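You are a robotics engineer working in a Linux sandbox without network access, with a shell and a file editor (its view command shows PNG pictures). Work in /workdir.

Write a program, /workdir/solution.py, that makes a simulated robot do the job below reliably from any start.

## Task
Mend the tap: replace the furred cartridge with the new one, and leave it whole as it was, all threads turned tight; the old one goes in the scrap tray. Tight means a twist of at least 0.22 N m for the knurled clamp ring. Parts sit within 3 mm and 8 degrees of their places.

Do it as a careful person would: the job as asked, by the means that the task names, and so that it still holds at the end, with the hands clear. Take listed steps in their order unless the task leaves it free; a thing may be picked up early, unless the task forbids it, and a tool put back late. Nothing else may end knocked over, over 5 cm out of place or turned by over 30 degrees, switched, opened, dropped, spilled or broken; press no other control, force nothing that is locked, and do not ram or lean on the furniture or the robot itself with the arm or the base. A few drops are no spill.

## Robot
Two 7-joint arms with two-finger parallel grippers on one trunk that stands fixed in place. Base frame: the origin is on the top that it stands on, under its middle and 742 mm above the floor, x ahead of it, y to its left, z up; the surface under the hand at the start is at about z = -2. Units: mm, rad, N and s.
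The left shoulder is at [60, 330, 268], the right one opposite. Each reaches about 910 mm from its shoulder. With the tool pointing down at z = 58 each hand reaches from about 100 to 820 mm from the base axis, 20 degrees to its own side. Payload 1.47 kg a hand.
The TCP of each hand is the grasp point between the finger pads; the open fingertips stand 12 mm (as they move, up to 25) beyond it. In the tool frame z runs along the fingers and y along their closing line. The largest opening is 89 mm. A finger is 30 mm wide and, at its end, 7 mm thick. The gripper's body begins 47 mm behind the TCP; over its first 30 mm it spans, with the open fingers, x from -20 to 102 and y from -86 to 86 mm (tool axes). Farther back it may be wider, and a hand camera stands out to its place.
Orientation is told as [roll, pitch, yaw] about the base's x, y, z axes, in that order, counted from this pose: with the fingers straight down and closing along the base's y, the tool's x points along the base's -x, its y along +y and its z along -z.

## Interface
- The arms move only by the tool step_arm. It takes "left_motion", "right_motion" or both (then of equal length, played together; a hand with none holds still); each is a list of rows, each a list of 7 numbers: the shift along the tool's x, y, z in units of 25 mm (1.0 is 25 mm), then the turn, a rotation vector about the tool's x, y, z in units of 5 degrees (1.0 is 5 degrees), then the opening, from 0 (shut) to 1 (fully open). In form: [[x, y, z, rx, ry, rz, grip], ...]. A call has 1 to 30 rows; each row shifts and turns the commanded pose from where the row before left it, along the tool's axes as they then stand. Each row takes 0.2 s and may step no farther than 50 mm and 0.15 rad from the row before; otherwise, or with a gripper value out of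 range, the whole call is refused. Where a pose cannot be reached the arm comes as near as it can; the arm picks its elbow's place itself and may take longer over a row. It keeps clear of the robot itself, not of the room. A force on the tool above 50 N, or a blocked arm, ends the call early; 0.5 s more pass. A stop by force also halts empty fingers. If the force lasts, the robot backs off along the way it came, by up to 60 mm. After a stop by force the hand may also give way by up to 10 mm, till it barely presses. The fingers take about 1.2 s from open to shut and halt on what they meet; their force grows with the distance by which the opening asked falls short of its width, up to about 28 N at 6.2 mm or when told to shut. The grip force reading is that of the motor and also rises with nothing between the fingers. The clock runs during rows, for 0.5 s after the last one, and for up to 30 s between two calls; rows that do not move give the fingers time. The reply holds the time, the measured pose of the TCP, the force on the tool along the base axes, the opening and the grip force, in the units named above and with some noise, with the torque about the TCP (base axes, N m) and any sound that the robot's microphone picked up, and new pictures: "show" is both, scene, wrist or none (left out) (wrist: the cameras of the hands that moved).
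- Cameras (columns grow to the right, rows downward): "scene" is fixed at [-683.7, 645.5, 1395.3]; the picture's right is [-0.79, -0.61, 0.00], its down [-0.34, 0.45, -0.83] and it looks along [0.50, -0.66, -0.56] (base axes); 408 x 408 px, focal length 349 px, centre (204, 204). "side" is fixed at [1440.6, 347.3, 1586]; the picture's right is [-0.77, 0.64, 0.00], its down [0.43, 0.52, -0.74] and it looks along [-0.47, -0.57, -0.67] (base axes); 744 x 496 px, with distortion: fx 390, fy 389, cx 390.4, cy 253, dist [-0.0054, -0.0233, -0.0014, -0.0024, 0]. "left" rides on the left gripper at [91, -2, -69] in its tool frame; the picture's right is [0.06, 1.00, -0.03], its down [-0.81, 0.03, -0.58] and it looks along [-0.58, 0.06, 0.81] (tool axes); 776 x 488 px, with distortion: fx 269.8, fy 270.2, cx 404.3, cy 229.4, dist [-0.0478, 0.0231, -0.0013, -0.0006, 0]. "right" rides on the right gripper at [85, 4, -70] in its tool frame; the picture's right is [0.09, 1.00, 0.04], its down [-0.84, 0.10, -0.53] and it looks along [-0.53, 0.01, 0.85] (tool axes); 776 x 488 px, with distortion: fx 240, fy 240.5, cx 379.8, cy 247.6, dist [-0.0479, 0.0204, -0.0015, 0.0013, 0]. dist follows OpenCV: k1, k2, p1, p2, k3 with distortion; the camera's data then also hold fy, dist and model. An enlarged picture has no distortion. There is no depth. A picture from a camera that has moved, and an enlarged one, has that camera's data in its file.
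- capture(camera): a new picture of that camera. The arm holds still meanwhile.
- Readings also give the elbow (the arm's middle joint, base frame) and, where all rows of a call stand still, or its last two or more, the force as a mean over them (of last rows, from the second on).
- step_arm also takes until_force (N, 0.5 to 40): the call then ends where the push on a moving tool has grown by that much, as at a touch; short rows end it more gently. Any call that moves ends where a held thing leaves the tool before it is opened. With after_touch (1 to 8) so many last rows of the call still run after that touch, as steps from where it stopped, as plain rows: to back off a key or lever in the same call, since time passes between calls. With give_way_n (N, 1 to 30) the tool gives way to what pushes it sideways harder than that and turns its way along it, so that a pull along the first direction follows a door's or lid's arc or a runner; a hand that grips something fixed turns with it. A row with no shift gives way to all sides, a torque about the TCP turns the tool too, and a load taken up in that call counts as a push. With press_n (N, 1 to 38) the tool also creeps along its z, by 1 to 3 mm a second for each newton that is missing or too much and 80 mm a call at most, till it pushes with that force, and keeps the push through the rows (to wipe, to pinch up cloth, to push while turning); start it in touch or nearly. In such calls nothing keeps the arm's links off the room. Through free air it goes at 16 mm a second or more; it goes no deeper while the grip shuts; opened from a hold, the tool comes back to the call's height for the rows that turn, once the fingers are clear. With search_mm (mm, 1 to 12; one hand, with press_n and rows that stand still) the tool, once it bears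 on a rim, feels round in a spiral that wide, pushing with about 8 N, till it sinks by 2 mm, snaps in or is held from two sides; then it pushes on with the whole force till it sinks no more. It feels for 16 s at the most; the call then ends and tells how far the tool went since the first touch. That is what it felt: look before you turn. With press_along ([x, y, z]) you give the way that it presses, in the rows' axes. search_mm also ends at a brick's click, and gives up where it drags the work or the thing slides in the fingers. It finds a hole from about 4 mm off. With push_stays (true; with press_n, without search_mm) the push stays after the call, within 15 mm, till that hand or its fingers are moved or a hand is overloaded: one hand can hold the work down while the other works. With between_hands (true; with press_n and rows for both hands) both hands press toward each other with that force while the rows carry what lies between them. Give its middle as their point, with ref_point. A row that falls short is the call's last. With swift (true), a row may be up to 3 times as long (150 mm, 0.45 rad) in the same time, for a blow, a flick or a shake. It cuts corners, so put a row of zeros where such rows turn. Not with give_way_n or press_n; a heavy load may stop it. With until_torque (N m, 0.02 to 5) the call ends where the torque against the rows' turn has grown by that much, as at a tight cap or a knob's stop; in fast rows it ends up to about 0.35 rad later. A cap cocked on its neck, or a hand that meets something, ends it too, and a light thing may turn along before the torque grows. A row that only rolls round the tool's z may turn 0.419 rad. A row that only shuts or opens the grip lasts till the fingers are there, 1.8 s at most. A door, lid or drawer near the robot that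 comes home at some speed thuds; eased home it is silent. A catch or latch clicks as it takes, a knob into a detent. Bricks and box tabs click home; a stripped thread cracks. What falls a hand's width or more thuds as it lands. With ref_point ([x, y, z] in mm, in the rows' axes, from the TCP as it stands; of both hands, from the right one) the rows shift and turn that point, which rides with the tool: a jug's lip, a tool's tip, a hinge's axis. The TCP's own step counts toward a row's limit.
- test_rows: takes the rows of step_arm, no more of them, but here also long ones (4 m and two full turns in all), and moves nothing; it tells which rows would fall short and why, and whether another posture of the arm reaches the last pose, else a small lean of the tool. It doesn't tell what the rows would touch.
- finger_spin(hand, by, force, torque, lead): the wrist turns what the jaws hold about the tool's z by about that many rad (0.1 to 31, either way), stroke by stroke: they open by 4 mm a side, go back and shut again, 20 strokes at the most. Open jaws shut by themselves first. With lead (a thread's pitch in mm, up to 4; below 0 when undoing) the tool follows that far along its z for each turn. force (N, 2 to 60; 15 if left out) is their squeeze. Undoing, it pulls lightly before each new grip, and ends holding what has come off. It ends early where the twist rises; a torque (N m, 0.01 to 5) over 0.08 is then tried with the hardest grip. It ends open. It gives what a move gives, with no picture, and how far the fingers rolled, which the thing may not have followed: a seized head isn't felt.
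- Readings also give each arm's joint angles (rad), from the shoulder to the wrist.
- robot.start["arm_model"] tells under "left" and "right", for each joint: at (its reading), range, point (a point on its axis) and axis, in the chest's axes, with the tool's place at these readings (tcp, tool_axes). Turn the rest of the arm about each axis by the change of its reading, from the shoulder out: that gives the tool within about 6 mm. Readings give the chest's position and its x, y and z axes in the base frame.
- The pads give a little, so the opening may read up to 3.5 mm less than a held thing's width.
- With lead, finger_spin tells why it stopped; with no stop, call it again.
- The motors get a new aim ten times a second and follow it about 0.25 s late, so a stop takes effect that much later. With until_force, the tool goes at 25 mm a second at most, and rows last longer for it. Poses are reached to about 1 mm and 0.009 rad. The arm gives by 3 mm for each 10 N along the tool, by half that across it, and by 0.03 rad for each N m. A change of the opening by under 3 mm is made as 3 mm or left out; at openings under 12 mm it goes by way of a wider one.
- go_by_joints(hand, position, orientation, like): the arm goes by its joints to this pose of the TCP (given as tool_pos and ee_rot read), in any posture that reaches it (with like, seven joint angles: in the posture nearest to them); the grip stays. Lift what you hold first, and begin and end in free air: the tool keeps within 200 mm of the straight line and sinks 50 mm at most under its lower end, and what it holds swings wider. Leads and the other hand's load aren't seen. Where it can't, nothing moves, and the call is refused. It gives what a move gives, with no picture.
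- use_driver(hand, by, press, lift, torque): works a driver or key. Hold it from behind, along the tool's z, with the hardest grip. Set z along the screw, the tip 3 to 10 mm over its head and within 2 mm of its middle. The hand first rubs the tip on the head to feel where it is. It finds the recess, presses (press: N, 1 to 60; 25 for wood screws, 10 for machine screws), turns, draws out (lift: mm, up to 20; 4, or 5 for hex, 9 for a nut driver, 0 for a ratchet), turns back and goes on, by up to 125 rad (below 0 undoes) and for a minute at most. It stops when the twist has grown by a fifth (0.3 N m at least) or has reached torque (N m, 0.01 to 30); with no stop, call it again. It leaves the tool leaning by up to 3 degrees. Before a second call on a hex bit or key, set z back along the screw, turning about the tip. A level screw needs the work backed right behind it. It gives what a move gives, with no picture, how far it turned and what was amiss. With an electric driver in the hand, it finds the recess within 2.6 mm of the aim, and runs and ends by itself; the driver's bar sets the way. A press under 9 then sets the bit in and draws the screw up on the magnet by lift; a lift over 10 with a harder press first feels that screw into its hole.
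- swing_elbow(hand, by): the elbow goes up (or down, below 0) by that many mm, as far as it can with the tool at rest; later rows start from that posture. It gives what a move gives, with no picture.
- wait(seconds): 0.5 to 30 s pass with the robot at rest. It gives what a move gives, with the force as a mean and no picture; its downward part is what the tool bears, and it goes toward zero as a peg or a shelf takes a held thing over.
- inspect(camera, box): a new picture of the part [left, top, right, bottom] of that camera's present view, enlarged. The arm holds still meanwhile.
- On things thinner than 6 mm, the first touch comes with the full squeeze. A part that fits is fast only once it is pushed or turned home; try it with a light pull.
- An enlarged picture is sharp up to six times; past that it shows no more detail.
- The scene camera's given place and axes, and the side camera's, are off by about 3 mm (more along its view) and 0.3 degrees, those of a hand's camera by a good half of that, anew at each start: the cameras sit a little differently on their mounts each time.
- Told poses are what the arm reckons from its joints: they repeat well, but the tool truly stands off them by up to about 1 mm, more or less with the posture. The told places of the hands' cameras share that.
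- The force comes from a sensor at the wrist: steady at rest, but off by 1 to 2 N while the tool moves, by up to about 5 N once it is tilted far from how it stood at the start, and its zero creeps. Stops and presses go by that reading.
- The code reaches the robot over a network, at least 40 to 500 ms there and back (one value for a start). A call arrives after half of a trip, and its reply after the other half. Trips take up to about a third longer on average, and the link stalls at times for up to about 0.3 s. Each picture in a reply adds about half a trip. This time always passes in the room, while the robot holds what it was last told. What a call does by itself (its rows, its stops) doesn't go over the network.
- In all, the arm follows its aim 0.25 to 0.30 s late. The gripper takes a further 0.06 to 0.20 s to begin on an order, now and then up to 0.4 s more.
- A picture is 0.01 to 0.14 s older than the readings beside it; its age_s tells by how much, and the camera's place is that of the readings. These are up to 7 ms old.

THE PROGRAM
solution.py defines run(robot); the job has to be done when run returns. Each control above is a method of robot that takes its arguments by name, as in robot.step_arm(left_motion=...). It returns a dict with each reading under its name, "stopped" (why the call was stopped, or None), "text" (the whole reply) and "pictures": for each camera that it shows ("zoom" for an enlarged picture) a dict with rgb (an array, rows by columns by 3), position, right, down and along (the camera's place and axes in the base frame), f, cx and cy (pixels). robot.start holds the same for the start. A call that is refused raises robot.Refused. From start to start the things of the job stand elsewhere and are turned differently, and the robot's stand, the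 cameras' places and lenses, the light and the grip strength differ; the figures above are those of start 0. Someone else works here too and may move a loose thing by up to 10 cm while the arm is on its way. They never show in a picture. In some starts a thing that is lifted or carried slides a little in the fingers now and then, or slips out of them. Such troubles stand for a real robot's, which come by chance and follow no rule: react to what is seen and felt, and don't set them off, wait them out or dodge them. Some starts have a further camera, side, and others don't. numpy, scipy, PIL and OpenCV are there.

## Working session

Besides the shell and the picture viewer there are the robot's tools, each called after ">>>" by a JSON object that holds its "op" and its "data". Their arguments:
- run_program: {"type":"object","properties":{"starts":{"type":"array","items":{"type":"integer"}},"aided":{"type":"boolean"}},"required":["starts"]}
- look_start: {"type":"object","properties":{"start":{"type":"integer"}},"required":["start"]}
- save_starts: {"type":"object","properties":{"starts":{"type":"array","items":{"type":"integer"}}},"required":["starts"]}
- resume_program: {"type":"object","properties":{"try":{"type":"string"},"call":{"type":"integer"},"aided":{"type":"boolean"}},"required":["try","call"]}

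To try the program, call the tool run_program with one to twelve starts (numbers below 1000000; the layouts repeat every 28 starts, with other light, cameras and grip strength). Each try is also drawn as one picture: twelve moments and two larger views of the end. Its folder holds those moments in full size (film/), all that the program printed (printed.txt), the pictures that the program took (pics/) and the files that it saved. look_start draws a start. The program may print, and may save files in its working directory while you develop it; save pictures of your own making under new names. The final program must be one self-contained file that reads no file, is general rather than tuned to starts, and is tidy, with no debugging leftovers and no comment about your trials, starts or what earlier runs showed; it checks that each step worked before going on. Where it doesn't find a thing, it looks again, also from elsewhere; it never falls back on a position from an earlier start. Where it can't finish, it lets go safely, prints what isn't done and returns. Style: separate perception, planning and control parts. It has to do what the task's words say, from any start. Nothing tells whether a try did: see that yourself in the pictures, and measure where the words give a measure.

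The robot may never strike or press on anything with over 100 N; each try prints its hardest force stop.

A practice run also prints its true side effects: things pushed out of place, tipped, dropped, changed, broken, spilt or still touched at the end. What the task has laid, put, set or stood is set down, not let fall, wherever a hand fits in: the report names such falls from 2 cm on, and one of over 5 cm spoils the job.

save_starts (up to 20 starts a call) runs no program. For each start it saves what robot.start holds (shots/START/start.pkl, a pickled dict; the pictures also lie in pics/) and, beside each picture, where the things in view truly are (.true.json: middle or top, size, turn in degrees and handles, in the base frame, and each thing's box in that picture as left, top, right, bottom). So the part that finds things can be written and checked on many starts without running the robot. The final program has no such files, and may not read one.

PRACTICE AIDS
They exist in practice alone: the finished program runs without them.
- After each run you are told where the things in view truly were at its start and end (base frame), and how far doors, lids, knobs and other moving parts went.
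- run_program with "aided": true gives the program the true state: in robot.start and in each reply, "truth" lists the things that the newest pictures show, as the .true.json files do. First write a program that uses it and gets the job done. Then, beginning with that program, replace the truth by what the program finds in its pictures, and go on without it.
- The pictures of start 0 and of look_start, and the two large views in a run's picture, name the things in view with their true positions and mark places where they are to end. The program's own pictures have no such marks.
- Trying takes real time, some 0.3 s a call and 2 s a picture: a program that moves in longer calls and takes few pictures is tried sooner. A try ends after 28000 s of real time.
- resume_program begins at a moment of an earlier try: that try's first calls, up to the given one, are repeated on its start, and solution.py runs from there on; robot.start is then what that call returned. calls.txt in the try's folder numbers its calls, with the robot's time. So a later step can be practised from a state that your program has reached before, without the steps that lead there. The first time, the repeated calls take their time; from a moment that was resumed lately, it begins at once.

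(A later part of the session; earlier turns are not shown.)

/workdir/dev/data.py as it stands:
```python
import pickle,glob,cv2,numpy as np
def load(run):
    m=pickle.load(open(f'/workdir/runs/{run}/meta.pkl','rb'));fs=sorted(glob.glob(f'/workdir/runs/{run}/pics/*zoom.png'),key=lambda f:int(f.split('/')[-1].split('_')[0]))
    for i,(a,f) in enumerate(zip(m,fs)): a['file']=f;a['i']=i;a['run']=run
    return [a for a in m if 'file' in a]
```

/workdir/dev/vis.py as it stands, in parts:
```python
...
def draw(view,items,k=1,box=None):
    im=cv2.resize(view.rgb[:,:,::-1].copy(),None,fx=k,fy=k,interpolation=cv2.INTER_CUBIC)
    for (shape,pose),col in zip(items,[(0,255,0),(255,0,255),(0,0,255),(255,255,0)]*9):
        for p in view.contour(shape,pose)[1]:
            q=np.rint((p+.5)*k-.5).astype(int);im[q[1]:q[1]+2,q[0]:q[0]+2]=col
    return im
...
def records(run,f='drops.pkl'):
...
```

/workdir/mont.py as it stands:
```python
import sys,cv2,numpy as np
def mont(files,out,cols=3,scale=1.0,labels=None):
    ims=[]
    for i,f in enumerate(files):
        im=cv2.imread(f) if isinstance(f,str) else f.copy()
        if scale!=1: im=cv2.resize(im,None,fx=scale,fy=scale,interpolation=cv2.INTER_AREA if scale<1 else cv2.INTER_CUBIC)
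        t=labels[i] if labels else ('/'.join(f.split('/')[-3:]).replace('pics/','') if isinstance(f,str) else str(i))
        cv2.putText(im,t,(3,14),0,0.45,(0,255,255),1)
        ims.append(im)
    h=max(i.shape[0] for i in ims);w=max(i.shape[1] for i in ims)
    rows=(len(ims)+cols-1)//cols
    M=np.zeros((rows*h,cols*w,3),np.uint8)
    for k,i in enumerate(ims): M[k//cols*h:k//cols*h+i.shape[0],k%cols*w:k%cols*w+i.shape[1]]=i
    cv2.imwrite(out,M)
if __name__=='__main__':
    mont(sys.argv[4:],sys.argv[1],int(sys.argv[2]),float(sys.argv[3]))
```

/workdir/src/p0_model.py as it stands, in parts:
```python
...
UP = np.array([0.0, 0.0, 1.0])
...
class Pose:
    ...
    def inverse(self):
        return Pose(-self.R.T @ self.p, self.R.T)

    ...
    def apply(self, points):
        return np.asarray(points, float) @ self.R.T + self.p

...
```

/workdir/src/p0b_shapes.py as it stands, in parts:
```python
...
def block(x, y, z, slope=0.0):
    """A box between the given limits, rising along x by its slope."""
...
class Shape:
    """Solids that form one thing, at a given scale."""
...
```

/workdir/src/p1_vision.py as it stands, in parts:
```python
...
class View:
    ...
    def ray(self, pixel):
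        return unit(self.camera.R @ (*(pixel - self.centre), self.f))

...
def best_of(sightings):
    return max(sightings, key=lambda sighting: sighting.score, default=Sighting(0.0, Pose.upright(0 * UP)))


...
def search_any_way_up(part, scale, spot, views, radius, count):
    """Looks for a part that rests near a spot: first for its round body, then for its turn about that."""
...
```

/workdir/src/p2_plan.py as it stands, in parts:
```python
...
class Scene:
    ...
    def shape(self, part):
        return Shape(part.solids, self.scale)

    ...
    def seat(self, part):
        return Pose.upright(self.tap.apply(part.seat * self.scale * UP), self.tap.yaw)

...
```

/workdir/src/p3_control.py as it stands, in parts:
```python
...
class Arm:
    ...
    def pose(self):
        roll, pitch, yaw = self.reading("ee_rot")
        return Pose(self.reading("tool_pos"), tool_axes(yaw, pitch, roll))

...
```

```bash
cd /workdir && cat src/p3_control.py; cat dev/vis.py dev/sub.py dev/log.py dev/hooks.py lg.sh pics.py
```

```text
# ======================================================================================
# Control
# ======================================================================================

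class Trouble(Exception):
    """A step did not work."""


class Blocked(Trouble):
    """The arm did not get where it was sent."""


class Unreachable(Blocked):
    """The arm would not get to a pose, so it was not sent."""


class Dropped(Trouble):
    """What the hand held has left it."""


class Lost(Trouble):
    """A part is nowhere to be seen, or can't be got at."""


def camera_pose(picture):
    axes = np.transpose([picture[name] for name in ("right", "down", "along")])
    return Pose(np.array(picture["position"], float), Rotation.from_matrix(axes).as_matrix())


class Arm:
    """One arm. It keeps track of the commanded pose (aim) and of what the jaws hold."""

    FULL_OPENING = 89.0
    SIDE_GIVE = 0.12
    AXIAL_GIVE = 0.4
    EASY_POSTURE = [0, -0.4, 0, 1.4, 0, 1.8, 0]

    def __init__(self, robot, hand, readings):
        self.robot, self.hand, self.readings = robot, hand, readings
        self.aim = self.pose
        self.opening = 1.0
        self.held_width = None
        self.zero, self.zero_twist = np.zeros(3), 0.0
        self.heard = ""
        self.lens = robot.start["pictures"][hand]
        self.mount = self.pose.inverse() @ camera_pose(self.lens)
        self.correction = Pose.upright(0 * UP)

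    def look(self, point, radius, cover=()):
        """A view from the hand's camera that shows at least that radius round a point."""
        x, y, depth = (self.pose @ self.mount).inverse().apply(point)
        whole = np.array(self.lens["rgb"].shape[1::-1], float)
        size = whole * np.clip(2 * radius * self.lens["f"] / depth / whole[1], 1 / 6, 1)
        middle = np.array([x, y]) * self.lens["f"] / depth + (self.lens["cx"], self.lens["cy"])
        corner = np.clip(middle - size / 2, 0, whole - size)
        box = [int(v) for v in (*corner, *(corner + size))]
        picture = self.robot.inspect(camera=self.hand, box=box)["pictures"]["zoom"]
        tool = camera_pose(picture) @ self.mount.inverse()
        return View(picture, camera_pose(picture) @ self.correction, tool, [(finger_shape(self.width), tool), *cover])

    def reading(self, name):
        return np.array(self.readings[f"{self.hand}_{name}"], float)

    @property
    def pose(self):
        roll, pitch, yaw = self.reading("ee_rot")
        return Pose(self.reading("tool_pos"), tool_axes(yaw, pitch, roll))

    @property
    def p(self):
        return self.reading("tool_pos")

    @property
    def yaw(self):
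        return lean_and_yaw(self.pose.R)[1]

    @property
    def width(self):
        return float(self.reading("width"))

    @property
    def force(self):
        return self.reading("ft_force") - self.zero

    @property
    def twist(self):
        """The torque on the tool about the upright axis."""
        return self.reading("torque")[2] - self.zero_twist

    @property
    def wound(self):
        """Whether the shoulder has turned far from the hand's side, and the upper arm back against it."""
        shoulder, _, upper_arm = self.reading("joint angles")[:3] * (1 if self.hand == "right" else -1)
        return max(abs(shoulder + math.pi - outward(self.hand, self.p)), abs(upper_arm)) > 1.2

    def tare(self):
        self.zero, self.zero_twist = self.reading("ft_force"), self.reading("torque")[2]

    def row(self, start, end):
        step = start.inverse() @ end
        spin = np.degrees(Rotation.from_matrix(step.R).as_rotvec())
        return [float(v) for v in (*(step.p / 25), *(spin / 5), self.opening)]

    def rest_rows(self, count):
        return [[0.0] * 6 + [self.opening]] * count

    def rows_through(self, goals, mm=40.0, rad=0.13):
        """Rows from the aim straight through the goals, turning the way the wrist has room for."""
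        rows, last = [], self.aim
        lean, yaw = lean_and_yaw(last.R)
        wrist = self.reading("joint angles")[6] * (1 if self.hand == "left" else -1)
        middle = outward(self.hand, last.p) + wrist
        state = np.array([*last.p, *lean, middle + wrap(yaw - middle)])
        for goal in goals:
            lean, yaw = lean_and_yaw(goal.R)
            middle = outward(self.hand, goal.p)
            end = np.array([*goal.p, *lean, middle + wrap(yaw - middle)])
            way = end - state
            count = max(1, math.ceil(max(np.linalg.norm(way[:3]) / mm, np.linalg.norm(way[3:]) / rad)))
            for s in np.linspace(state, end, count + 1)[1:]:
                pose = Pose(s[:3], turn(s[3:6]) @ tool_axes(s[6]))
                rows.append(self.row(last, pose))
                last = pose
            state = end
        return rows

    def take_in(self, reply):
        self.readings.update(reply)
        self.heard += "".join(line for line in reply["text"].splitlines() if line.startswith("heard"))
        if reply["stopped"]:
            self.aim = self.pose
        if self.held_width is not None and (self.width < self.held_width - 3
                                            or "left the tool" in (reply["stopped"] or "")):
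            self.held_width = None
            raise Dropped("the part left the fingers")

    def send(self, rows, **options):
        """Plays the rows and returns why they stopped, or None."""
        for i in range(0, len(rows), 30):
            reply = self.robot.step_arm(**{f"{self.hand}_motion": rows[i:i + 30]}, **options)
            self.take_in(reply)
            if reply["stopped"]:
                return reply["stopped"]
            if "out of reach" in reply["text"]:
                self.aim = self.pose
                raise Blocked("the arm fell short")
        return None

    def reaches(self, goals):
        self.aim = self.pose
        rows = self.rows_through(goals[:-2:3] + goals[-2:], 400.0, 1.0)
        return "fall short" not in self.robot.test_rows(**{f"{self.hand}_motion": rows})["text"]

    def go(self, *goals, mm=40.0, width=None):
        """Moves through free air. Jaws that are to narrow do so on the way; they widen only at its end."""
        if width is not None:
            self.opening = min(self.opening, width / self.FULL_OPENING)
        self.aim = self.pose
        rows = self.rows_through(goals, mm)
        self.aim = goals[-1]
        stopped = self.send(rows)
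        if stopped and "left the tool" in stopped:
            self.go(goals[-1], mm=mm)
        elif stopped:
            raise Blocked(stopped)
        if width is not None and abs(min(width, self.FULL_OPENING) - self.width) > 2:
            self.set_jaws(width)

    def settle(self, goal, within=0.5):
        """Takes out the error that a move has left, and zeroes the force there."""
        self.aim = self.pose
        for gain in (1.0, 0.8, 0.6, 0.6):
            miss = Rotation.from_matrix(goal.R @ self.pose.R.T).as_rotvec()
            self.nudge(gain * (goal.p - self.p), gain * miss)
            if apart(goal.p, self.p) < within:
                break
        self.aim = self.pose
        self.tare()

    def nudge(self, shift=(0, 0, 0), spin=(0, 0, 0), mm=10.0, pivot=None, **options):
        """Shifts and turns the aim along the base axes, then rests for a steady force."""
        start, shift, spin = self.aim, np.array(shift, float), np.array(spin, float)
        count = max(1, math.ceil(max(np.linalg.norm(shift) / mm, np.linalg.norm(spin) / 0.14)))
        pivot = start.p if pivot is None else pivot
        way = [Pose(pivot + t * shift, turn(t * spin)) @ Pose(start.p - pivot, start.R)
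               for t in np.linspace(0, 1, count + 1)]
        self.aim = way[-1]
        return self.send([self.row(a, b) for a, b in zip(way, way[1:])] + self.rest_rows(2), **options)

    def lower(self, z, force, mm=3.0):
        """Sinks to a height or to a touch; True if it touched."""
        return self.nudge((z - self.p[2]) * UP, mm=mm, until_force=force) is not None

    def advance(self, way, force):
        """Goes that way or to a touch; gives how much of it is left."""
        goal = self.p + way
        self.nudge(way, mm=5.0, until_force=force)
        return (goal - self.p) @ unit(way)

    def bear(self, rise):
        """Shifts the aim up or down while in touch, giving way to the sideways force."""
        side = self.force[:2]
        give = np.clip(self.SIDE_GIVE * side, -1, 1) * (np.linalg.norm(side) > 0.8)
        self.nudge((*give, rise))
        return self.force[2]

    def relax(self):
        """Takes the load off the tool without moving it."""
        for _ in range(4):
            force = self.force
            if np.linalg.norm(force) < 2.5:
                break
            self.nudge(force * (self.SIDE_GIVE, self.SIDE_GIVE, self.AXIAL_GIVE * 0.8))

    def push(self, force, lowest):
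        """Presses down step by step, up to a force, a height or a snap."""
        self.heard = ""
        for _ in range(40):
            if self.force[2] > force or self.p[2] < lowest or "snap" in self.heard:
                break
            self.bear(-min(2.5, 0.25 * force) if self.force[2] < 28 else -1.2)

    def tighten(self, twist):
        """Turns clockwise in small steps; True once the last three have met that twist on average."""
        felt = []
        for _ in range(20):
            self.nudge(spin=-0.022 * UP)
            felt.append(self.twist)
            if sum(felt[-3:]) > 3 * twist:
                return True
        return False

    def feel_for_hole(self):
        self.send(self.rest_rows(3), press_n=9, search_mm=3)
        self.aim = self.pose

    def set_jaws(self, width):
        self.held_width = None
        self.opening = min(1.0, width / self.FULL_OPENING)
        self.send(self.rest_rows(3))

    def grip(self, width):
        """Shuts the jaws; True if they hold something of that width."""
        self.set_jaws(0.0)
        if width - 4.5 < self.width < width + 2.5:
            self.held_width = self.width
        return self.held_width is not None

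    def release(self):
        """Opens the jaws and draws the hand away."""
        self.set_jaws(self.width + JAW_ROOM)
        away = self.pose.backed if self.pose.R[2, 2] > -0.3 and self.p[2] > 300 else self.pose.raised
        self.go(away(50 * (self.p[2] < 420)), mm=20.0)

    def gather(self):
        """Rises, draws in if it is far out or at the other arm, and unwinds its joints before its shoulder."""
        hand, R = self.hand, self.pose.R
        with contextlib.suppress(Blocked):
            self.go(Pose(at_height(self.p, max(self.p[2], min(ceiling(hand, self.p), 330))), R))
        off = at_height(self.p[:2] - SHOULDER[OTHER[hand]], 0)
        if np.linalg.norm(off) < KEEP_OFF:
            self.advance(unit(off) * (KEEP_OFF + 20) - off, 5)
        inward = max(apart(self.p, SHOULDER[hand]) - 560, 0) * heading(outward(hand, self.p))
        place = at_height(SHOULDER[hand] + (340, 0), 430)
        self.go(Pose(at_height(self.p + inward, max(self.p[2], 330)), R), Pose(place, tool_axes(math.pi)))
        if self.wound:
            self.take_in(self.robot.go_by_joints(hand=hand, position=place.tolist(), orientation=[0, 0, math.pi],
                                                 like=self.EASY_POSTURE))

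    def rest(self):
        """Goes out of the other arm's way."""
        self.gather()
        place = at_height(SHOULDER[self.hand] * (5.5, 2.0), 430)
        self.go(Pose(place, tool_axes(outward(self.hand, place))))

    def wait(self, seconds):
        self.take_in(self.robot.wait(seconds=seconds))

    def raise_elbow(self):
        self.take_in(self.robot.swing_elbow(hand=self.hand, by=150))
import sys,pickle,glob,cv2,numpy as np,math,json
sys.path[:0]=['/workdir','/workdir/dev']
from data import load
from mont import mont
for f in sorted(glob.glob('/workdir/src/p[012]*.py')): exec(compile(open(f).read(),f,'exec'))
def ortho(R):
    u,_,v=np.linalg.svd(R);return u@v
def mkview(a,corr=None,cover=True):
    c=a['cam'];pic=dict(c,rgb=cv2.imread(a['file'])[:,:,::-1])
    cam=Pose(np.array(c['position']),ortho(np.c_[c['right'],c['down'],c['along']]))
    r=a['rot'];tool=Pose(np.array(a['pos']),tool_axes(r[2],r[1],r[0]))
    return View(pic,cam@corr if corr else cam,tool,[(finger_shape(a['width']),tool)] if cover else [])
def draw(view,items,k=1,box=None):
    im=cv2.resize(view.rgb[:,:,::-1].copy(),None,fx=k,fy=k,interpolation=cv2.INTER_CUBIC)
    for (shape,pose),col in zip(items,[(0,255,0),(255,0,255),(0,0,255),(255,255,0)]*9):
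        for p in view.contour(shape,pose)[1]:
            q=np.rint((p+.5)*k-.5).astype(int);im[q[1]:q[1]+2,q[0]:q[0]+2]=col
    return im
N=dict(lever='tap lever',dome='tap dome',ring='knurled clamp ring',old='furred cartridge',new='new cartridge',tap='mixer tap')
def truepose(a,n,s):
    t=a['truth'].get(N[n])
    if t is None: return None
    y=math.radians(t['yaw']);c=np.array(t['centre'],float);c[2]=t['foot_top_z'][0]
    if n=='lever': c-=39.3*s*heading(y)
    if n=='tap': c-=67.1*s*heading(y)
    if n in('old','new'): c+=1.35*s*heading(y+math.pi/2)
    return Pose.upright(c,y)
def runscale(m):
    t=[a['truth']['mixer tap'] for a in m if 'mixer tap' in a['truth']][0]
    return t['size'][0]/250,t['foot_top_z'][0]
PARTS={p.name:p for p in(OLD,NEW,RING,DOME,LEVER)}
def records(run,f='drops.pkl'):
    import os
    if not os.path.exists(f'/workdir/runs/{run}/{f}'): return
    m=load(run);cal=pickle.load(open(f'/workdir/runs/{run}/cal.pkl','rb'));fh=open(f'/workdir/runs/{run}/{f}','rb')
    while True:
        try: d=pickle.load(fh)
        except EOFError: return
        sc=Scene(cal['top'],Pose(*d['tap']),d['scale'],Pose(*d['tray']),d['stand'],[PARTS[n] for n in d['fitted']],{PARTS[n]:Pose(*q) for n,q in d['loose'].items()})
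        part=PARTS[d['part']]
        def view(i,sc=sc,part=part):
            v=mkview(m[i],Pose(cal['p'],cal['R']) if m[i]['hand']==cal['hand'] else None);v.cover+=sc.bodies(part);v.meta=m[i];return v
        yield d,sc,part,view
def sub(f,a,b):
    f='/workdir/src/'+{'0':'p0_model.py','s':'p0b_shapes.py','1':'p1_vision.py','2':'p2_plan.py','3':'p3_control.py','4':'p4_job.py'}[f] if len(f)==1 else f
    s=open(f).read();assert s.count(a)==1,(f,a,s.count(a));open(f,'w').write(s.replace(a,b))
def cut(f,a,b,new):
    f='/workdir/src/'+{'0':'p0_model.py','s':'p0b_shapes.py','1':'p1_vision.py','2':'p2_plan.py','3':'p3_control.py','4':'p4_job.py'}[f]
    s=open(f).read();i=s.index(a);j=s.index(b,i) if b else len(s);open(f,'w').write(s[:i]+new+s[j:])

class Spy:
    """Development only: logs calls, keeps camera data and truth."""
    def __init__(s,robot):
        import pickle
        s.r=robot;s.start=robot.start;s.Refused=robot.Refused;s.n=0;s.meta=[];s.tag='';s.read=dict(robot.start);s.truth={};s.f=open('log.txt','w')
        s.take(robot.start);s.t0=__import__('time').time()
    def take(s,r):
        s.seen={}
        for t in r.get('truth',[]) or []:
            s.seen[t['name']+(' top' if 'top' in t else '')]=t
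        s.truth.update(s.seen)
    def note(s,*a):
        print('#',*a,file=s.f,flush=True)
    def __getattr__(s,name):
        def call(**k):
            import pickle
            r=getattr(s.r,name)(**k);s.n+=1
            if name=='inspect':
                s.take(r);h=k['camera'];p=r['pictures']['zoom']
                s.meta.append(dict(n=s.n,tag=s.tag,hand=h,pos=s.read.get(h+'_tool_pos'),rot=s.read.get(h+'_ee_rot'),width=s.read.get(h+'_width'),truth=s.seen,cam={a:b for a,b in p.items() if a!='rgb'}))
                pickle.dump(s.meta,open('meta.pkl','wb'))
                print(s.n,'PIC',len(s.meta)-1,h,s.tag,'rt',int(__import__('time').time()-s.t0),file=s.f,flush=True)
            elif name=='test_rows':
                print(s.n,'test',r['text'][:160],file=s.f,flush=True)
            elif 'clock' in r:
                s.read.update(r)
                h=k.get('hand') or ('left' if 'left_motion' in k else 'right')
                o={a:b for a,b in k.items() if not a.endswith('motion') and a!='hand'}
                ex=[l for l in r['text'].split('\n') if not l.startswith(('left_','right_','clock','chest')) and 'joints allow' not in l and 'so far' not in l]
                if 'leant' in r['text']: print('LEANT',s.n,ex)
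                e=np.degrees(r[h+'_ee_rot']).round(1).tolist()
                print(s.n,r['clock'],h[0],name if name!='step_arm' else len(k[h+'_motion']),r[h+'_tool_pos'],e,'F',r[h+'_ft_force'],'T',r[h+'_torque'],'w',r[h+'_width'],r[h+'_gripper_force'],'el',int(r[h+'_elbow'][2]),'j%.1f,%.1f,%.1f'%tuple(r[h+'_joint angles'][:3]),o or '',' | '.join(ex)[:300],file=s.f,flush=True)
            return r
        return call

_run=run
def run(robot):
    import time,traceback,pickle,builtins
    t0=time.time();spy=Spy(robot);G=globals();J=G['JOB']=[None]
    NM={LEVER:'tap lever',DOME:'tap dome',RING:'knurled clamp ring',OLD:'furred cartridge',NEW:'new cartridge',None:'mixer tap'}
    def say(*a): builtins.print(f'[{spy.n}]',*[str(x).replace('Trying again: ','').split('. Not done')[0] for x in a]);spy.note('PRINT',*a)
    G['print']=lambda *a,**k: builtins.print(*a,**k) if k else say(*a)
    def err(part,pose):
        t=spy.seen.get(NM[part]);s=J[0].scene.scale
        if pose is None: return 'None'+(f" true {t['centre']} tilt {t['tilt']}" if t else '')
        if not t: return f'at {pose.p.round(1).tolist()} yaw {math.degrees(pose.yaw):.1f} t {math.degrees(pose.tilt):.1f}'
        c={LEVER:(39.3,0,16.95),DOME:(0,0,14.5),RING:(0,0,7.5),None:(67.1,0,82.65)}.get(part,(0,-1.35,33.65))
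        e=(pose.apply(np.array(c)*s)-t['centre']).round(1).tolist()
        return f"err {e} yaw {math.degrees(wrap(pose.yaw-math.radians(t['yaw'])))*(part is None or part.keyed):.1f} t {math.degrees(pose.tilt):.1f}/{t['tilt']}"
    last=[0]
    def spied(name):
        f=G[name]
        def g(*a,**k):
            r=f(*a,**k);last[0]=r.score
            if name=='search_any_way_up' and len(a[3])==1 and r.score>0.36: spy.note('  hint %.2f'%r.score,err(a[0],r.pose))
            return r
        G[name]=g
    for n in('best_of','search_any_way_up'): spied(n)
    def hook(name):
        f=getattr(Job,name)
        def g(self,*a,**k):
            J[0]=self;part=next((x for x in a if isinstance(x,Part)),None);old=spy.tag;spy.tag=name+' '+((part or self.held).name if part or self.held else '')
            if not name.startswith('see_'): spy.note('>',spy.tag,*[f'{x.hand} {x.strain:.2f} w{x.width:.0f} pitch {math.degrees(math.pi-x.tool.tilt):.0f}' for x in a if isinstance(x,Grasp)])
            if name in('hunt','see_fallen'):
                sc=self.scene;pickle.dump(dict(part=part.name,pic=len(spy.meta),spot=a[1:],tap=(sc.tap.p,sc.tap.R),scale=sc.scale,tray=(sc.tray.p,sc.tray.R),stand=sc.stand,fitted=[p.name for p in sc.fitted],loose={p.name:(q.p,q.R) for p,q in sc.loose.items()}),open('states.pkl','ab'))
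            try: r=f(self,*a,**k)
            except Trouble:
                spy.note('!',spy.tag,'%.2f'%last[0]);raise
            finally: tag=spy.tag+' %.2f'%last[0];spy.tag=old
            sc=self.scene
            if name in('see_tap','measure_tap','survey'): spy.note('<',tag,err(None,sc.tap),'s %.3f'%sc.scale)
            if name=='measure_tap':
                c=self.arm.correction;spy.note('corr',c.p.round(2),(Rotation.from_matrix(c.R).as_rotvec()*1e3).round(1),self.fitter,'s %.3f'%sc.scale,'z %.1f'%sc.table)
                pickle.dump(dict(hand=self.fitter,p=c.p,R=c.R,s=sc.scale,z=sc.table,top=sc.top),open('cal.pkl','wb'))
            if name in('see_on_tap','see_loose','see_fallen'): spy.note('<',tag,err(part,r))
            if name=='hunt': say('found',part.name,'tilt %.0f z %.0f'%(math.degrees(r.tilt),r.p[2]-sc.table))
            if name=='see_held': spy.note('<',tag,err(self.held,self.arm.pose@self.hold),'hold',(self.hold.p-sc.grasp(self.held).inverse().p).round(1))
            if name=='close_on': spy.note('<',tag,err(part,a[1]))
            if name=='press_top': spy.note('<',tag,'gap %.1f'%(r-sc.seat(part).p[2]-part.top*sc.scale),self.arm.heard)
            if name=='screw_on': spy.note('<',tag,'twist %.2f'%self.arm.twist)
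            if name=='enter': spy.note('<',tag,'over seat %.1f'%(self.arm.p[2]-r),self.arm.force.round(1))
            return r
        setattr(Job,name,g)
    for n in 'survey measure_tap see_tap see_on_tap see_held see_loose see_fallen see_tray hunt close_on pick fetch set_down park draw_off pull unscrew scrap in_tray enter push_on screw_on press_top let_go hand_over'.split():
        if hasattr(Job,n): hook(n)
    try: (G.get('dev_run') or _run)(spy)
    except Exception: say(traceback.format_exc()[-700:])
    say('real',int(time.time()-t0),'cpu',int(time.process_time()))
#!/bin/bash
# lg.sh run from to
awk -v a=$2 -v b=$3 '/^[0-9]/{n=$1+0} n>=a&&n<=b' /workdir/runs/$1/log.txt | grep -v 'every row is in reach\|hint 0.[345]' | sed -E 's/^([0-9]+) [0-9.]+ ([lr]) /\1 \2 /; s/ T \[[^]]*\]//; s/, /,/g; s/stopped in row/stop/; s/the force on the tool changed by as much as was asked//; s/head pan,tilt: \[[^]]*\]//; s/; the commanded pose is now the measured one//' | cut -c1-${4:-170}
import sys;sys.path.insert(0,'/workdir/dev')
from data import load
from mont import mont
fs=[];lab=[]
for a in sys.argv[3:]:
    r,ns=a.split(':');r=r.replace('_','_start');m=load(r)
    for n in ns.split(','): fs.append(m[int(n)]['file']);lab.append(r+' '+n)
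mont(fs,'/workdir/m.png',int(sys.argv[1]),float(sys.argv[2]),lab)
```

```bash
cd /workdir && python3 pics.py 2 0.9 028_280:18,19,43,44 028_287:18,19; ./lg.sh 028_start280 52 80 200
```

```text
52 l 3 [268.9,-162.8,278.1] [-0.1,0.0,82.3] F [-0.6,0.3,0.3] w 64.1 0.0 el 542  
53 PIC 13 left see_tap  rt 159
# < see_tap  0.68 err [-0.8,0.3,-0.5] yaw -0.2 t 0.2/0 s 1.007
# < see_on_tap lever 0.84 err [-0.8,-0.2,0.6] yaw -0.6 t 0.0/0
# > close_on lever left 0.04 w42 pitch 0
54 l 3 [268.4,-163.6,278.1] [-0.1,0.0,81.3] F [0.1,0.2,0.4] w 64.1 0.0 el 542  
55 l 3 [267.3,-163.2,278.0] [-0.1,0.0,81.3] F [-0.4,0.4,0.2] w 64.1 0.0 el 541  
56 l 3 [268.3,-162.6,278.3] [0.4,-0.2,81.2] F [0.2,0.1,0.0] w 64.1 0.1 el 542  
57 l 17 [267.9,-162.6,207.9] [0.4,-0.2,81.2] F [-0.4,0.2,0.4] w 64.1 0.1 el 536 {'until_force': 7} 
58 l 3 [268.5,-162.5,208.4] [0.3,-0.2,81.3] F [-0.4,0.1,0.5] w 42.0 27.2 el 535  
59 l 3 [268.5,-162.5,208.4] [0.3,-0.2,81.3] F [-0.4,0.1,0.3] w 42.0 27.0 el 535  
# < close_on lever 0.84 err [-0.8,-0.2,0.6] yaw -0.6 t 0.0/0
# > pull lever
60 l 3 [268.5,-162.5,208.4] [0.3,-0.2,81.3] F [-0.3,-0.5,-2.6] w 42.0 27.0 el 537  
61 l 3 [268.5,-162.5,208.4] [0.3,-0.2,81.3] F [0.3,-1.6,-8.0] w 42.0 27.8 el 537  
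62 l 3 [268.5,-162.5,208.4] [0.4,-0.2,81.3] F [1.5,2.1,-10.9] w 42.0 27.0 el 536  
63 l 3 [268.2,-163.1,214.6] [0.3,-0.1,81.2] F [-0.4,0.3,-0.5] w 42.0 27.2 el 536  heard: pop
64 l 6 [268.1,-162.1,235.0] [0.2,-0.1,81.3] F [-0.1,1.7,1.8] w 34.7 12.9 el 540  stop 6 (left hand): the held thing left the tool
# ! draw_off lever 0.84
# PRINT Trying again: the part left the fingers
# > let_go lever
65 l 3 [270.4,-161.4,243.5] [-0.1,0.1,81.5] F [-0.3,0.5,0.3] w 56.3 0.1 el 541  
66 l 3 [268.3,-161.8,285.6] [0.3,-0.2,81.5] F [-0.2,0.0,0.0] w 56.3 0.1 el 542  
# > draw_off lever
68 l 5 [268.1,-164.0,277.3] [-0.1,0.0,81.5] F [0.1,0.3,0.5] w 56.3 0.0 el 542  
69 l 3 [268.2,-164.0,277.4] [-0.1,0.0,81.5] F [0.3,0.4,0.6] w 64.4 0.1 el 542  
70 PIC 14 left see_tap  rt 192
# < see_tap  0.45 err [-1.1,0.2,-0.5] yaw -0.2 t 0.2/0 s 1.007
# < see_on_tap lever 0.07 None true [258.0,-203.0,166.0] tilt 71
# > hunt lever
72 l 10 [267.9,-163.7,306.8] [0.1,0.0,113.0] F [-0.2,0.1,0.7] w 64.4 0.2 el 543  
73 l 3 [267.9,-163.7,306.7] [0.1,0.0,113.0] F [-0.1,0.1,0.6] w 88.5 0.0 el 543  
74 PIC 15 left hunt lever rt 202
#   hint 0.67 err [76.0,86.4,-122.5] yaw 171.9 t 66.8/71
76 l 6 [329.6,-140.1,306.7] [0.1,0.0,119.8] F [-0.2,0.1,0.5] w 88.5 0.0 el 540  
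77 PIC 16 left see_fallen lever rt 229
79 l 7 [437.8,-87.7,306.7] [0.1,0.0,119.8] F [-0.2,0.3,0.6] w 88.5 0.1 el 529  
80 PIC 17 left see_fallen lever rt 231
# < see_fallen lever 0.33 None true [258.0,-203.0,166.0] tilt 71
```

View /workdir/m.png

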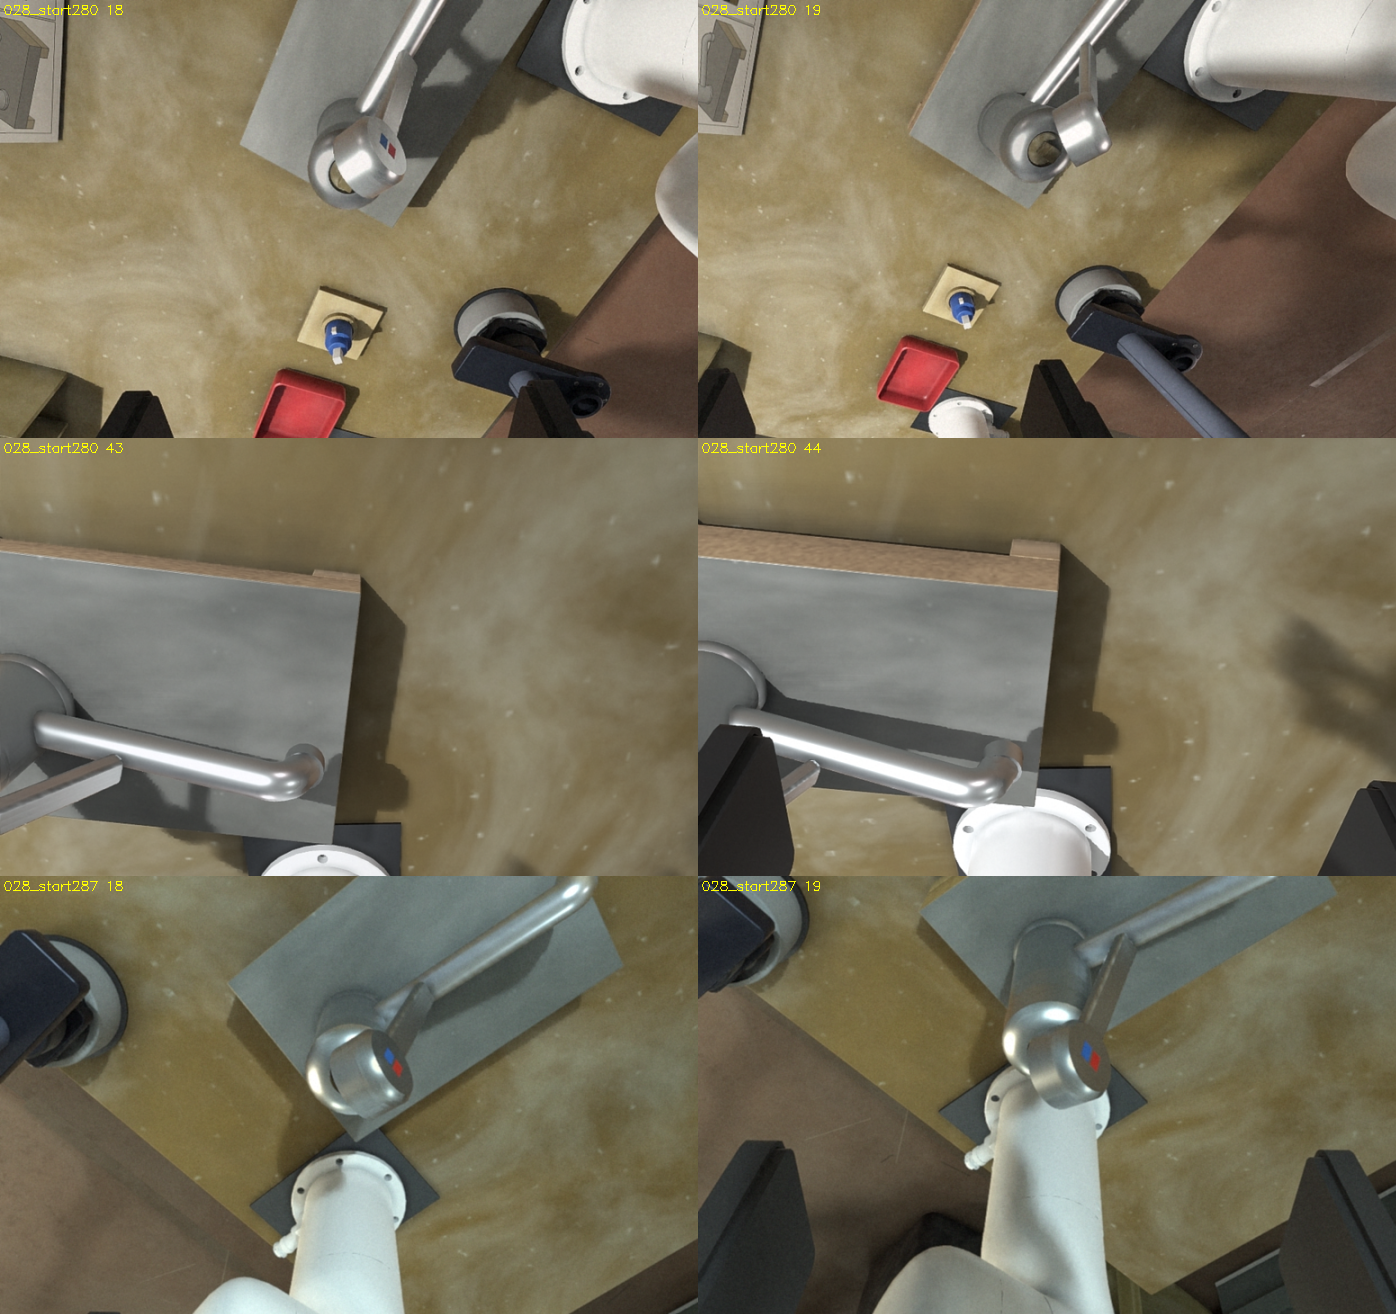

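```bash
cd /workdir && cat > dev/t19.py <<'E'
from vis import *
import time
ims=[]
for run in ('028_start280','028_start287'):
    for d,sc,part,view in records(run,'states.pkl'):
        if d['pic']!=18: continue
        views=[view(18),view(19)];t=views[0].meta['truth'].get('tap lever')
        print(run,t['centre'],t['tilt'],t['yaw'],sc.scale,sc.seat(part).p)
        best=None
        for z in range(-28,40,12):
            t0=time.time()
            r=search_any_way_up(part,sc.scale,sc.seat(part).p+z*UP,views,40,8)
            print(z,'%.2f'%r.score,r.pose.apply(np.array((39.3,0,16.95))*sc.scale).round(1),'tilt %.0f'%math.degrees(r.pose.tilt),'%.1fs'%(time.time()-t0))
            if best is None or r.score>best.score: best=r
        for v in views: ims.append(draw(v,[(sc.shape(part),best.pose)],1))
cv2.imwrite('/workdir/m.png',np.vstack([np.hstack(ims[:2]),np.hstack(ims[2:])]))
E
cd dev && python3 t19.py
```

```text
028_start280 [258.0, -203.0, 166.0] 71 -92.0 1.0072142345300095 [ 267.79618587 -163.03616927  181.56860017]
-28 0.26 [ 265.6 -195.   153.8] tilt 158 2.8s
-16 0.28 [ 251.2 -171.6  157.7] tilt 117 2.7s
-4 0.30 [ 253.9 -193.7  162. ] tilt 117 2.7s
8 0.24 [ 241.6 -199.9  205.4] tilt 155 2.5s
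20 0.24 [ 263.1 -213.6  204.5] tilt 177 2.5s
32 0.27 [ 263.9 -216.8  216.4] tilt 161 2.6s
028_start287 [229.0, -177.0, 175.0] 74 -4.0 1.0616770220553973 [ 196.83365368 -175.65373477  192.86747756]
-28 0.21 [ 231.2 -172.   162.4] tilt 150 2.7s
-16 0.23 [ 211.6 -193.1  162. ] tilt 87 2.6s
-4 0.66 [ 229.  -177.2  173.5] tilt 74 2.7s
8 0.21 [ 250.5 -170.   197.9] tilt 168 2.8s
20 0.20 [ 200.5 -184.4  202. ] tilt 113 2.6s
32 0.40 [ 167.5 -227.6  210.4] tilt 90 2.5s
```

View /workdir/m.png

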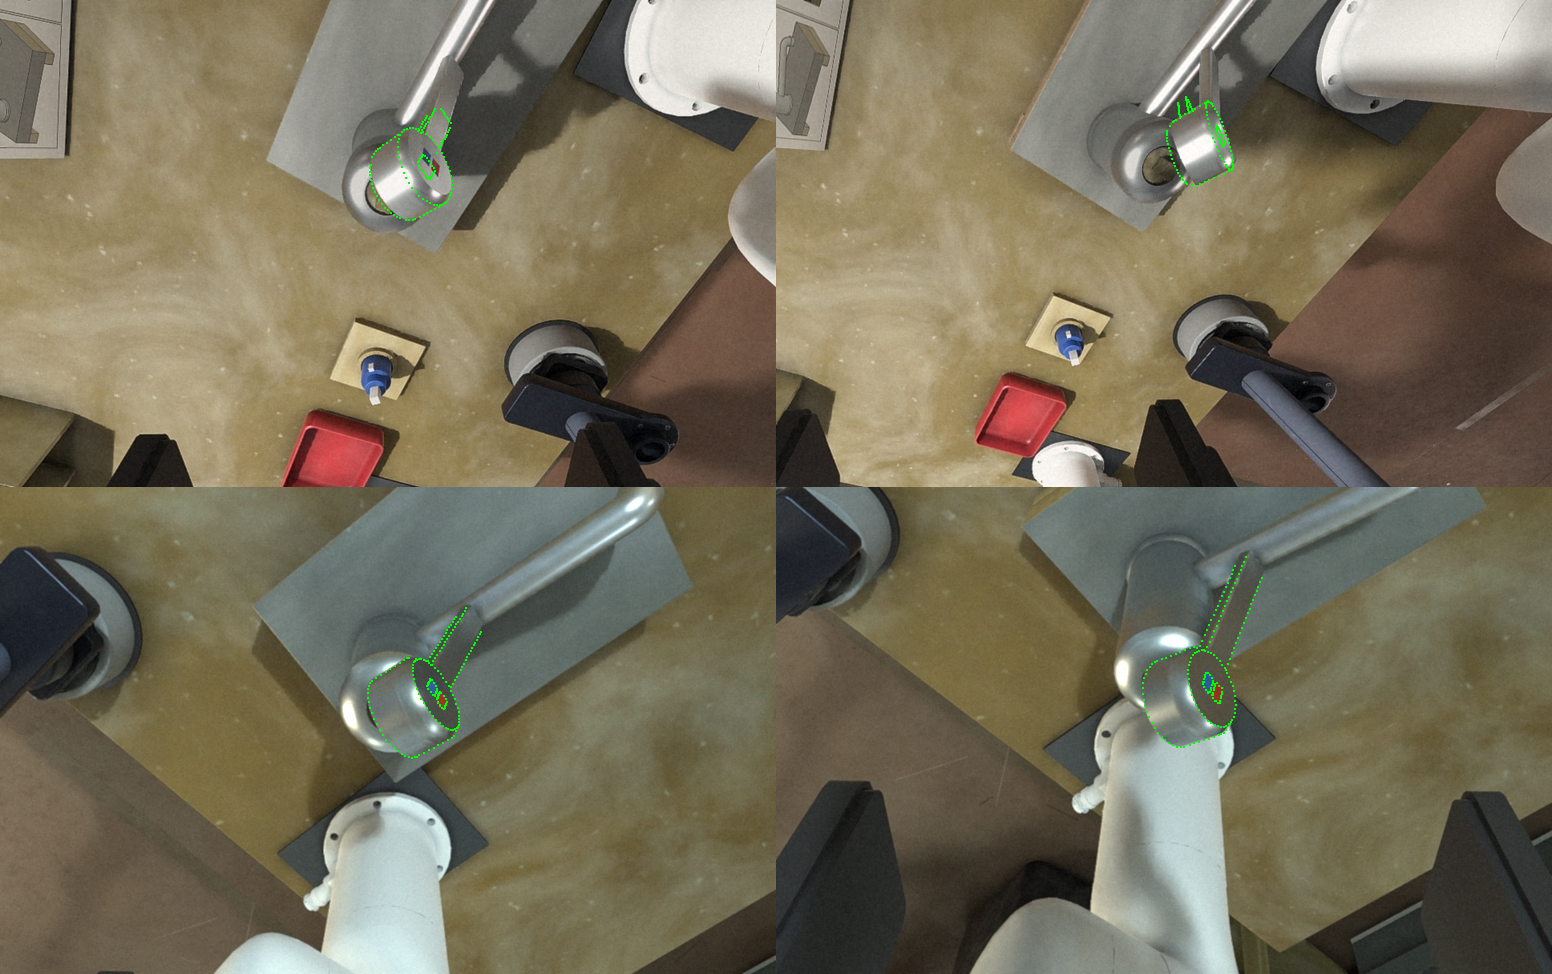

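```bash
cd /workdir && cat > dev/t20.py <<'E'
from vis import *
ims=[]
for run,pics in (('028_start280',(43,44)),('028_start287',(18,19))):
    d,sc,part,view=next(records(run,'states.pkl'))
    for i in pics:
        v=view(i);v.cover=[]
        sp=Shape([block((20, 175), (-11, 11), (75, 108), slope=0.22)],sc.scale)
        ims.append(draw(v,[(sp,sc.tap)],1))
cv2.imwrite('/workdir/m.png',np.vstack([np.hstack(ims[:2]),np.hstack(ims[2:])]))
d,sc,part,view=next(records('028_start280','states.pkl'))
def tri(obs):
    A=np.zeros((3,3));b=np.zeros(3)
    for i,px in obs:
        v=view(i);r=v.ray(np.array(px,float));M=np.eye(3)-np.outer(r,r);A+=M;b+=M@v.camera.p
    return (sc.tap.inverse().apply(np.linalg.solve(A,b))/sc.scale).round(1)
k=1/0.9
print('aerator end',tri([(43,(305*k,(760-438)*k)),(44,((1003-698)*k,(754-438)*k))]))
print('bend',tri([(43,(288*k,(781-438)*k)),(44,((977-698)*k,(788-438)*k))]))
print('root',tri([(43,(42*k,(727-438)*k)),(44,((738-698)*k,(723-438)*k))]))
E
cd dev && python3 t20.py; grep -n "see_fallen lever 0.6" ../runs/028_start280/log.txt | head
```

```text
aerator end [172.4   4.9  99.3]
bend [163.8   5.7 126.8]
root [29.8  5.9 95.1]
238:# < see_fallen lever 0.68 err [20.9, -176.0, -125.3] yaw -31.1 t 88.0/71
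```

View /workdir/m.png

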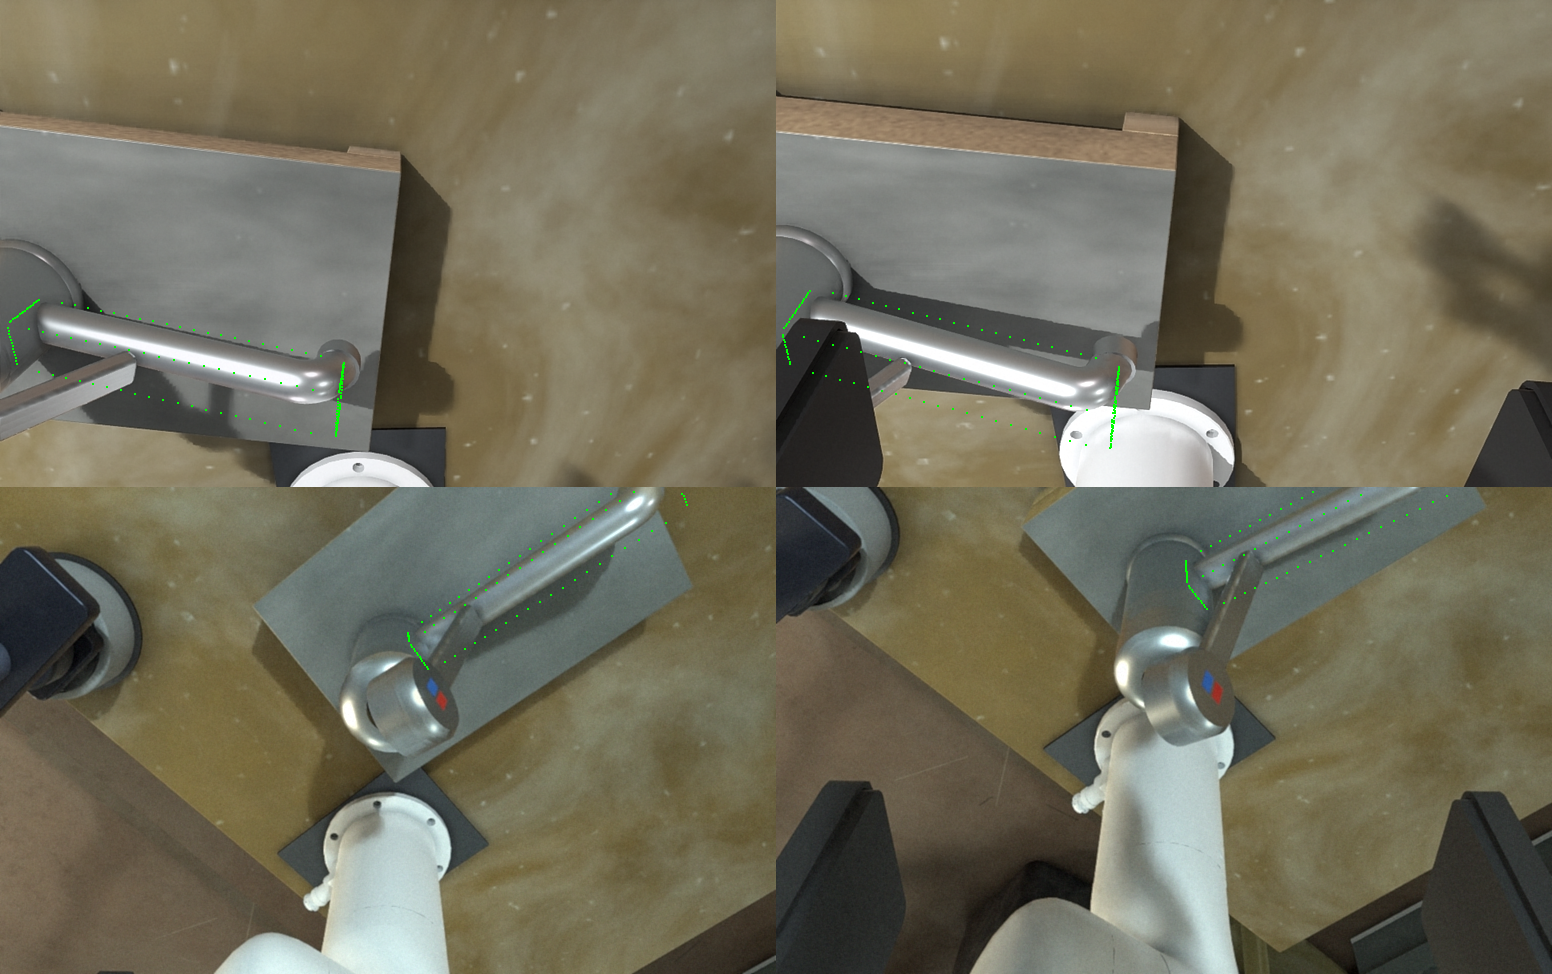

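```bash
cd /workdir && cat > dev/t21.py <<'E'
from vis import *
ims=[]
for d,sc,part,view in records('028_start280','states.pkl'):
    if d['pic']!=43: continue
    views=[view(43),view(44)]
    r=best_of(search_any_way_up(part,sc.scale,s,views,30,8) for s in d['spot'])
    print(r.score,(sc.tap.inverse()@r.pose).p,math.degrees(r.pose.tilt))
    for v in views: ims.append(draw(v,[(sc.shape(part),r.pose)],1))
cv2.imwrite('/workdir/m.png',np.hstack(ims[:2]))
E
cd dev && python3 t21.py; cat t16.py; cat scores.py
```

```text
0.684202589912705 [193.99683593  58.65269954  80.01998074] 88.01609093778916
from vis import *
import time,os
NM={LEVER:'tap lever',DOME:'tap dome',RING:'knurled clamp ring',OLD:'furred cartridge',NEW:'new cartridge'}
def cases():
  for run in sorted(r for r in os.listdir('/workdir/runs') if r[:3] in ('021','022','023','025')):
    done=[]
    for f in('drops.pkl','states.pkl'):
      for d,sc,part,view in records(run,f):
        if f=='states.pkl' and len(d['spot']): continue
        try: v=view(d['pic'])
        except IndexError: continue
        t=v.meta['truth'].get(NM[part])
        if not t or any(p is part and apart(t['centre'],q)<5 for p,q in done): continue
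        done.append((part,t['centre']))
        yield run,d,sc,part,v,t
if __name__=='__main__':
  for run,d,sc,part,v,t in cases():
    v.cover+=sc.holders();pl=Planner(sc,part)
    ps=[s for s in patches([v],sc.top,sc.table+12,oddness,(36,36),12) if pl.border[cells(s.pose.p)]>35]
    print(run[:3],run[9:],d['pic'],part.name[:5],'t%d z%d'%(t['tilt'],t['foot_top_z'][0]-sc.table),' '.join(('[%.0f:%d]'%(100*s.score,apart(s.pose.p,t['centre'])) if apart(s.pose.p,t['centre'])<60 else '%.0f'%(100*s.score)) for s in ps[:5]))
import re,glob,sys,collections,numpy as np
D=collections.defaultdict(list)
for pat in sys.argv[1:]:
  for f in glob.glob(f'/workdir/runs/{pat}*/log.txt'):
    for l in open(f):
        m=re.match(r'# < (see_\w+|close_on) ([a-z ]*?) ?(\d\.\d\d) (.*)',l)
        if m and m[1]!='see_tray':
            D[m[1]+' '+(m[2] if m[1]!='see_tap' else '')+(' NONE' if m[4].startswith('None') else '')].append((float(m[3]),f.split('/')[3].replace('start','')))
for k,v in sorted(D.items()):
    v.sort(reverse='NONE' in k);print(k,len(v),'med %.2f'%np.median([a for a,_ in v]),*['%.2f@%s'%a for a in v[:4]])
```

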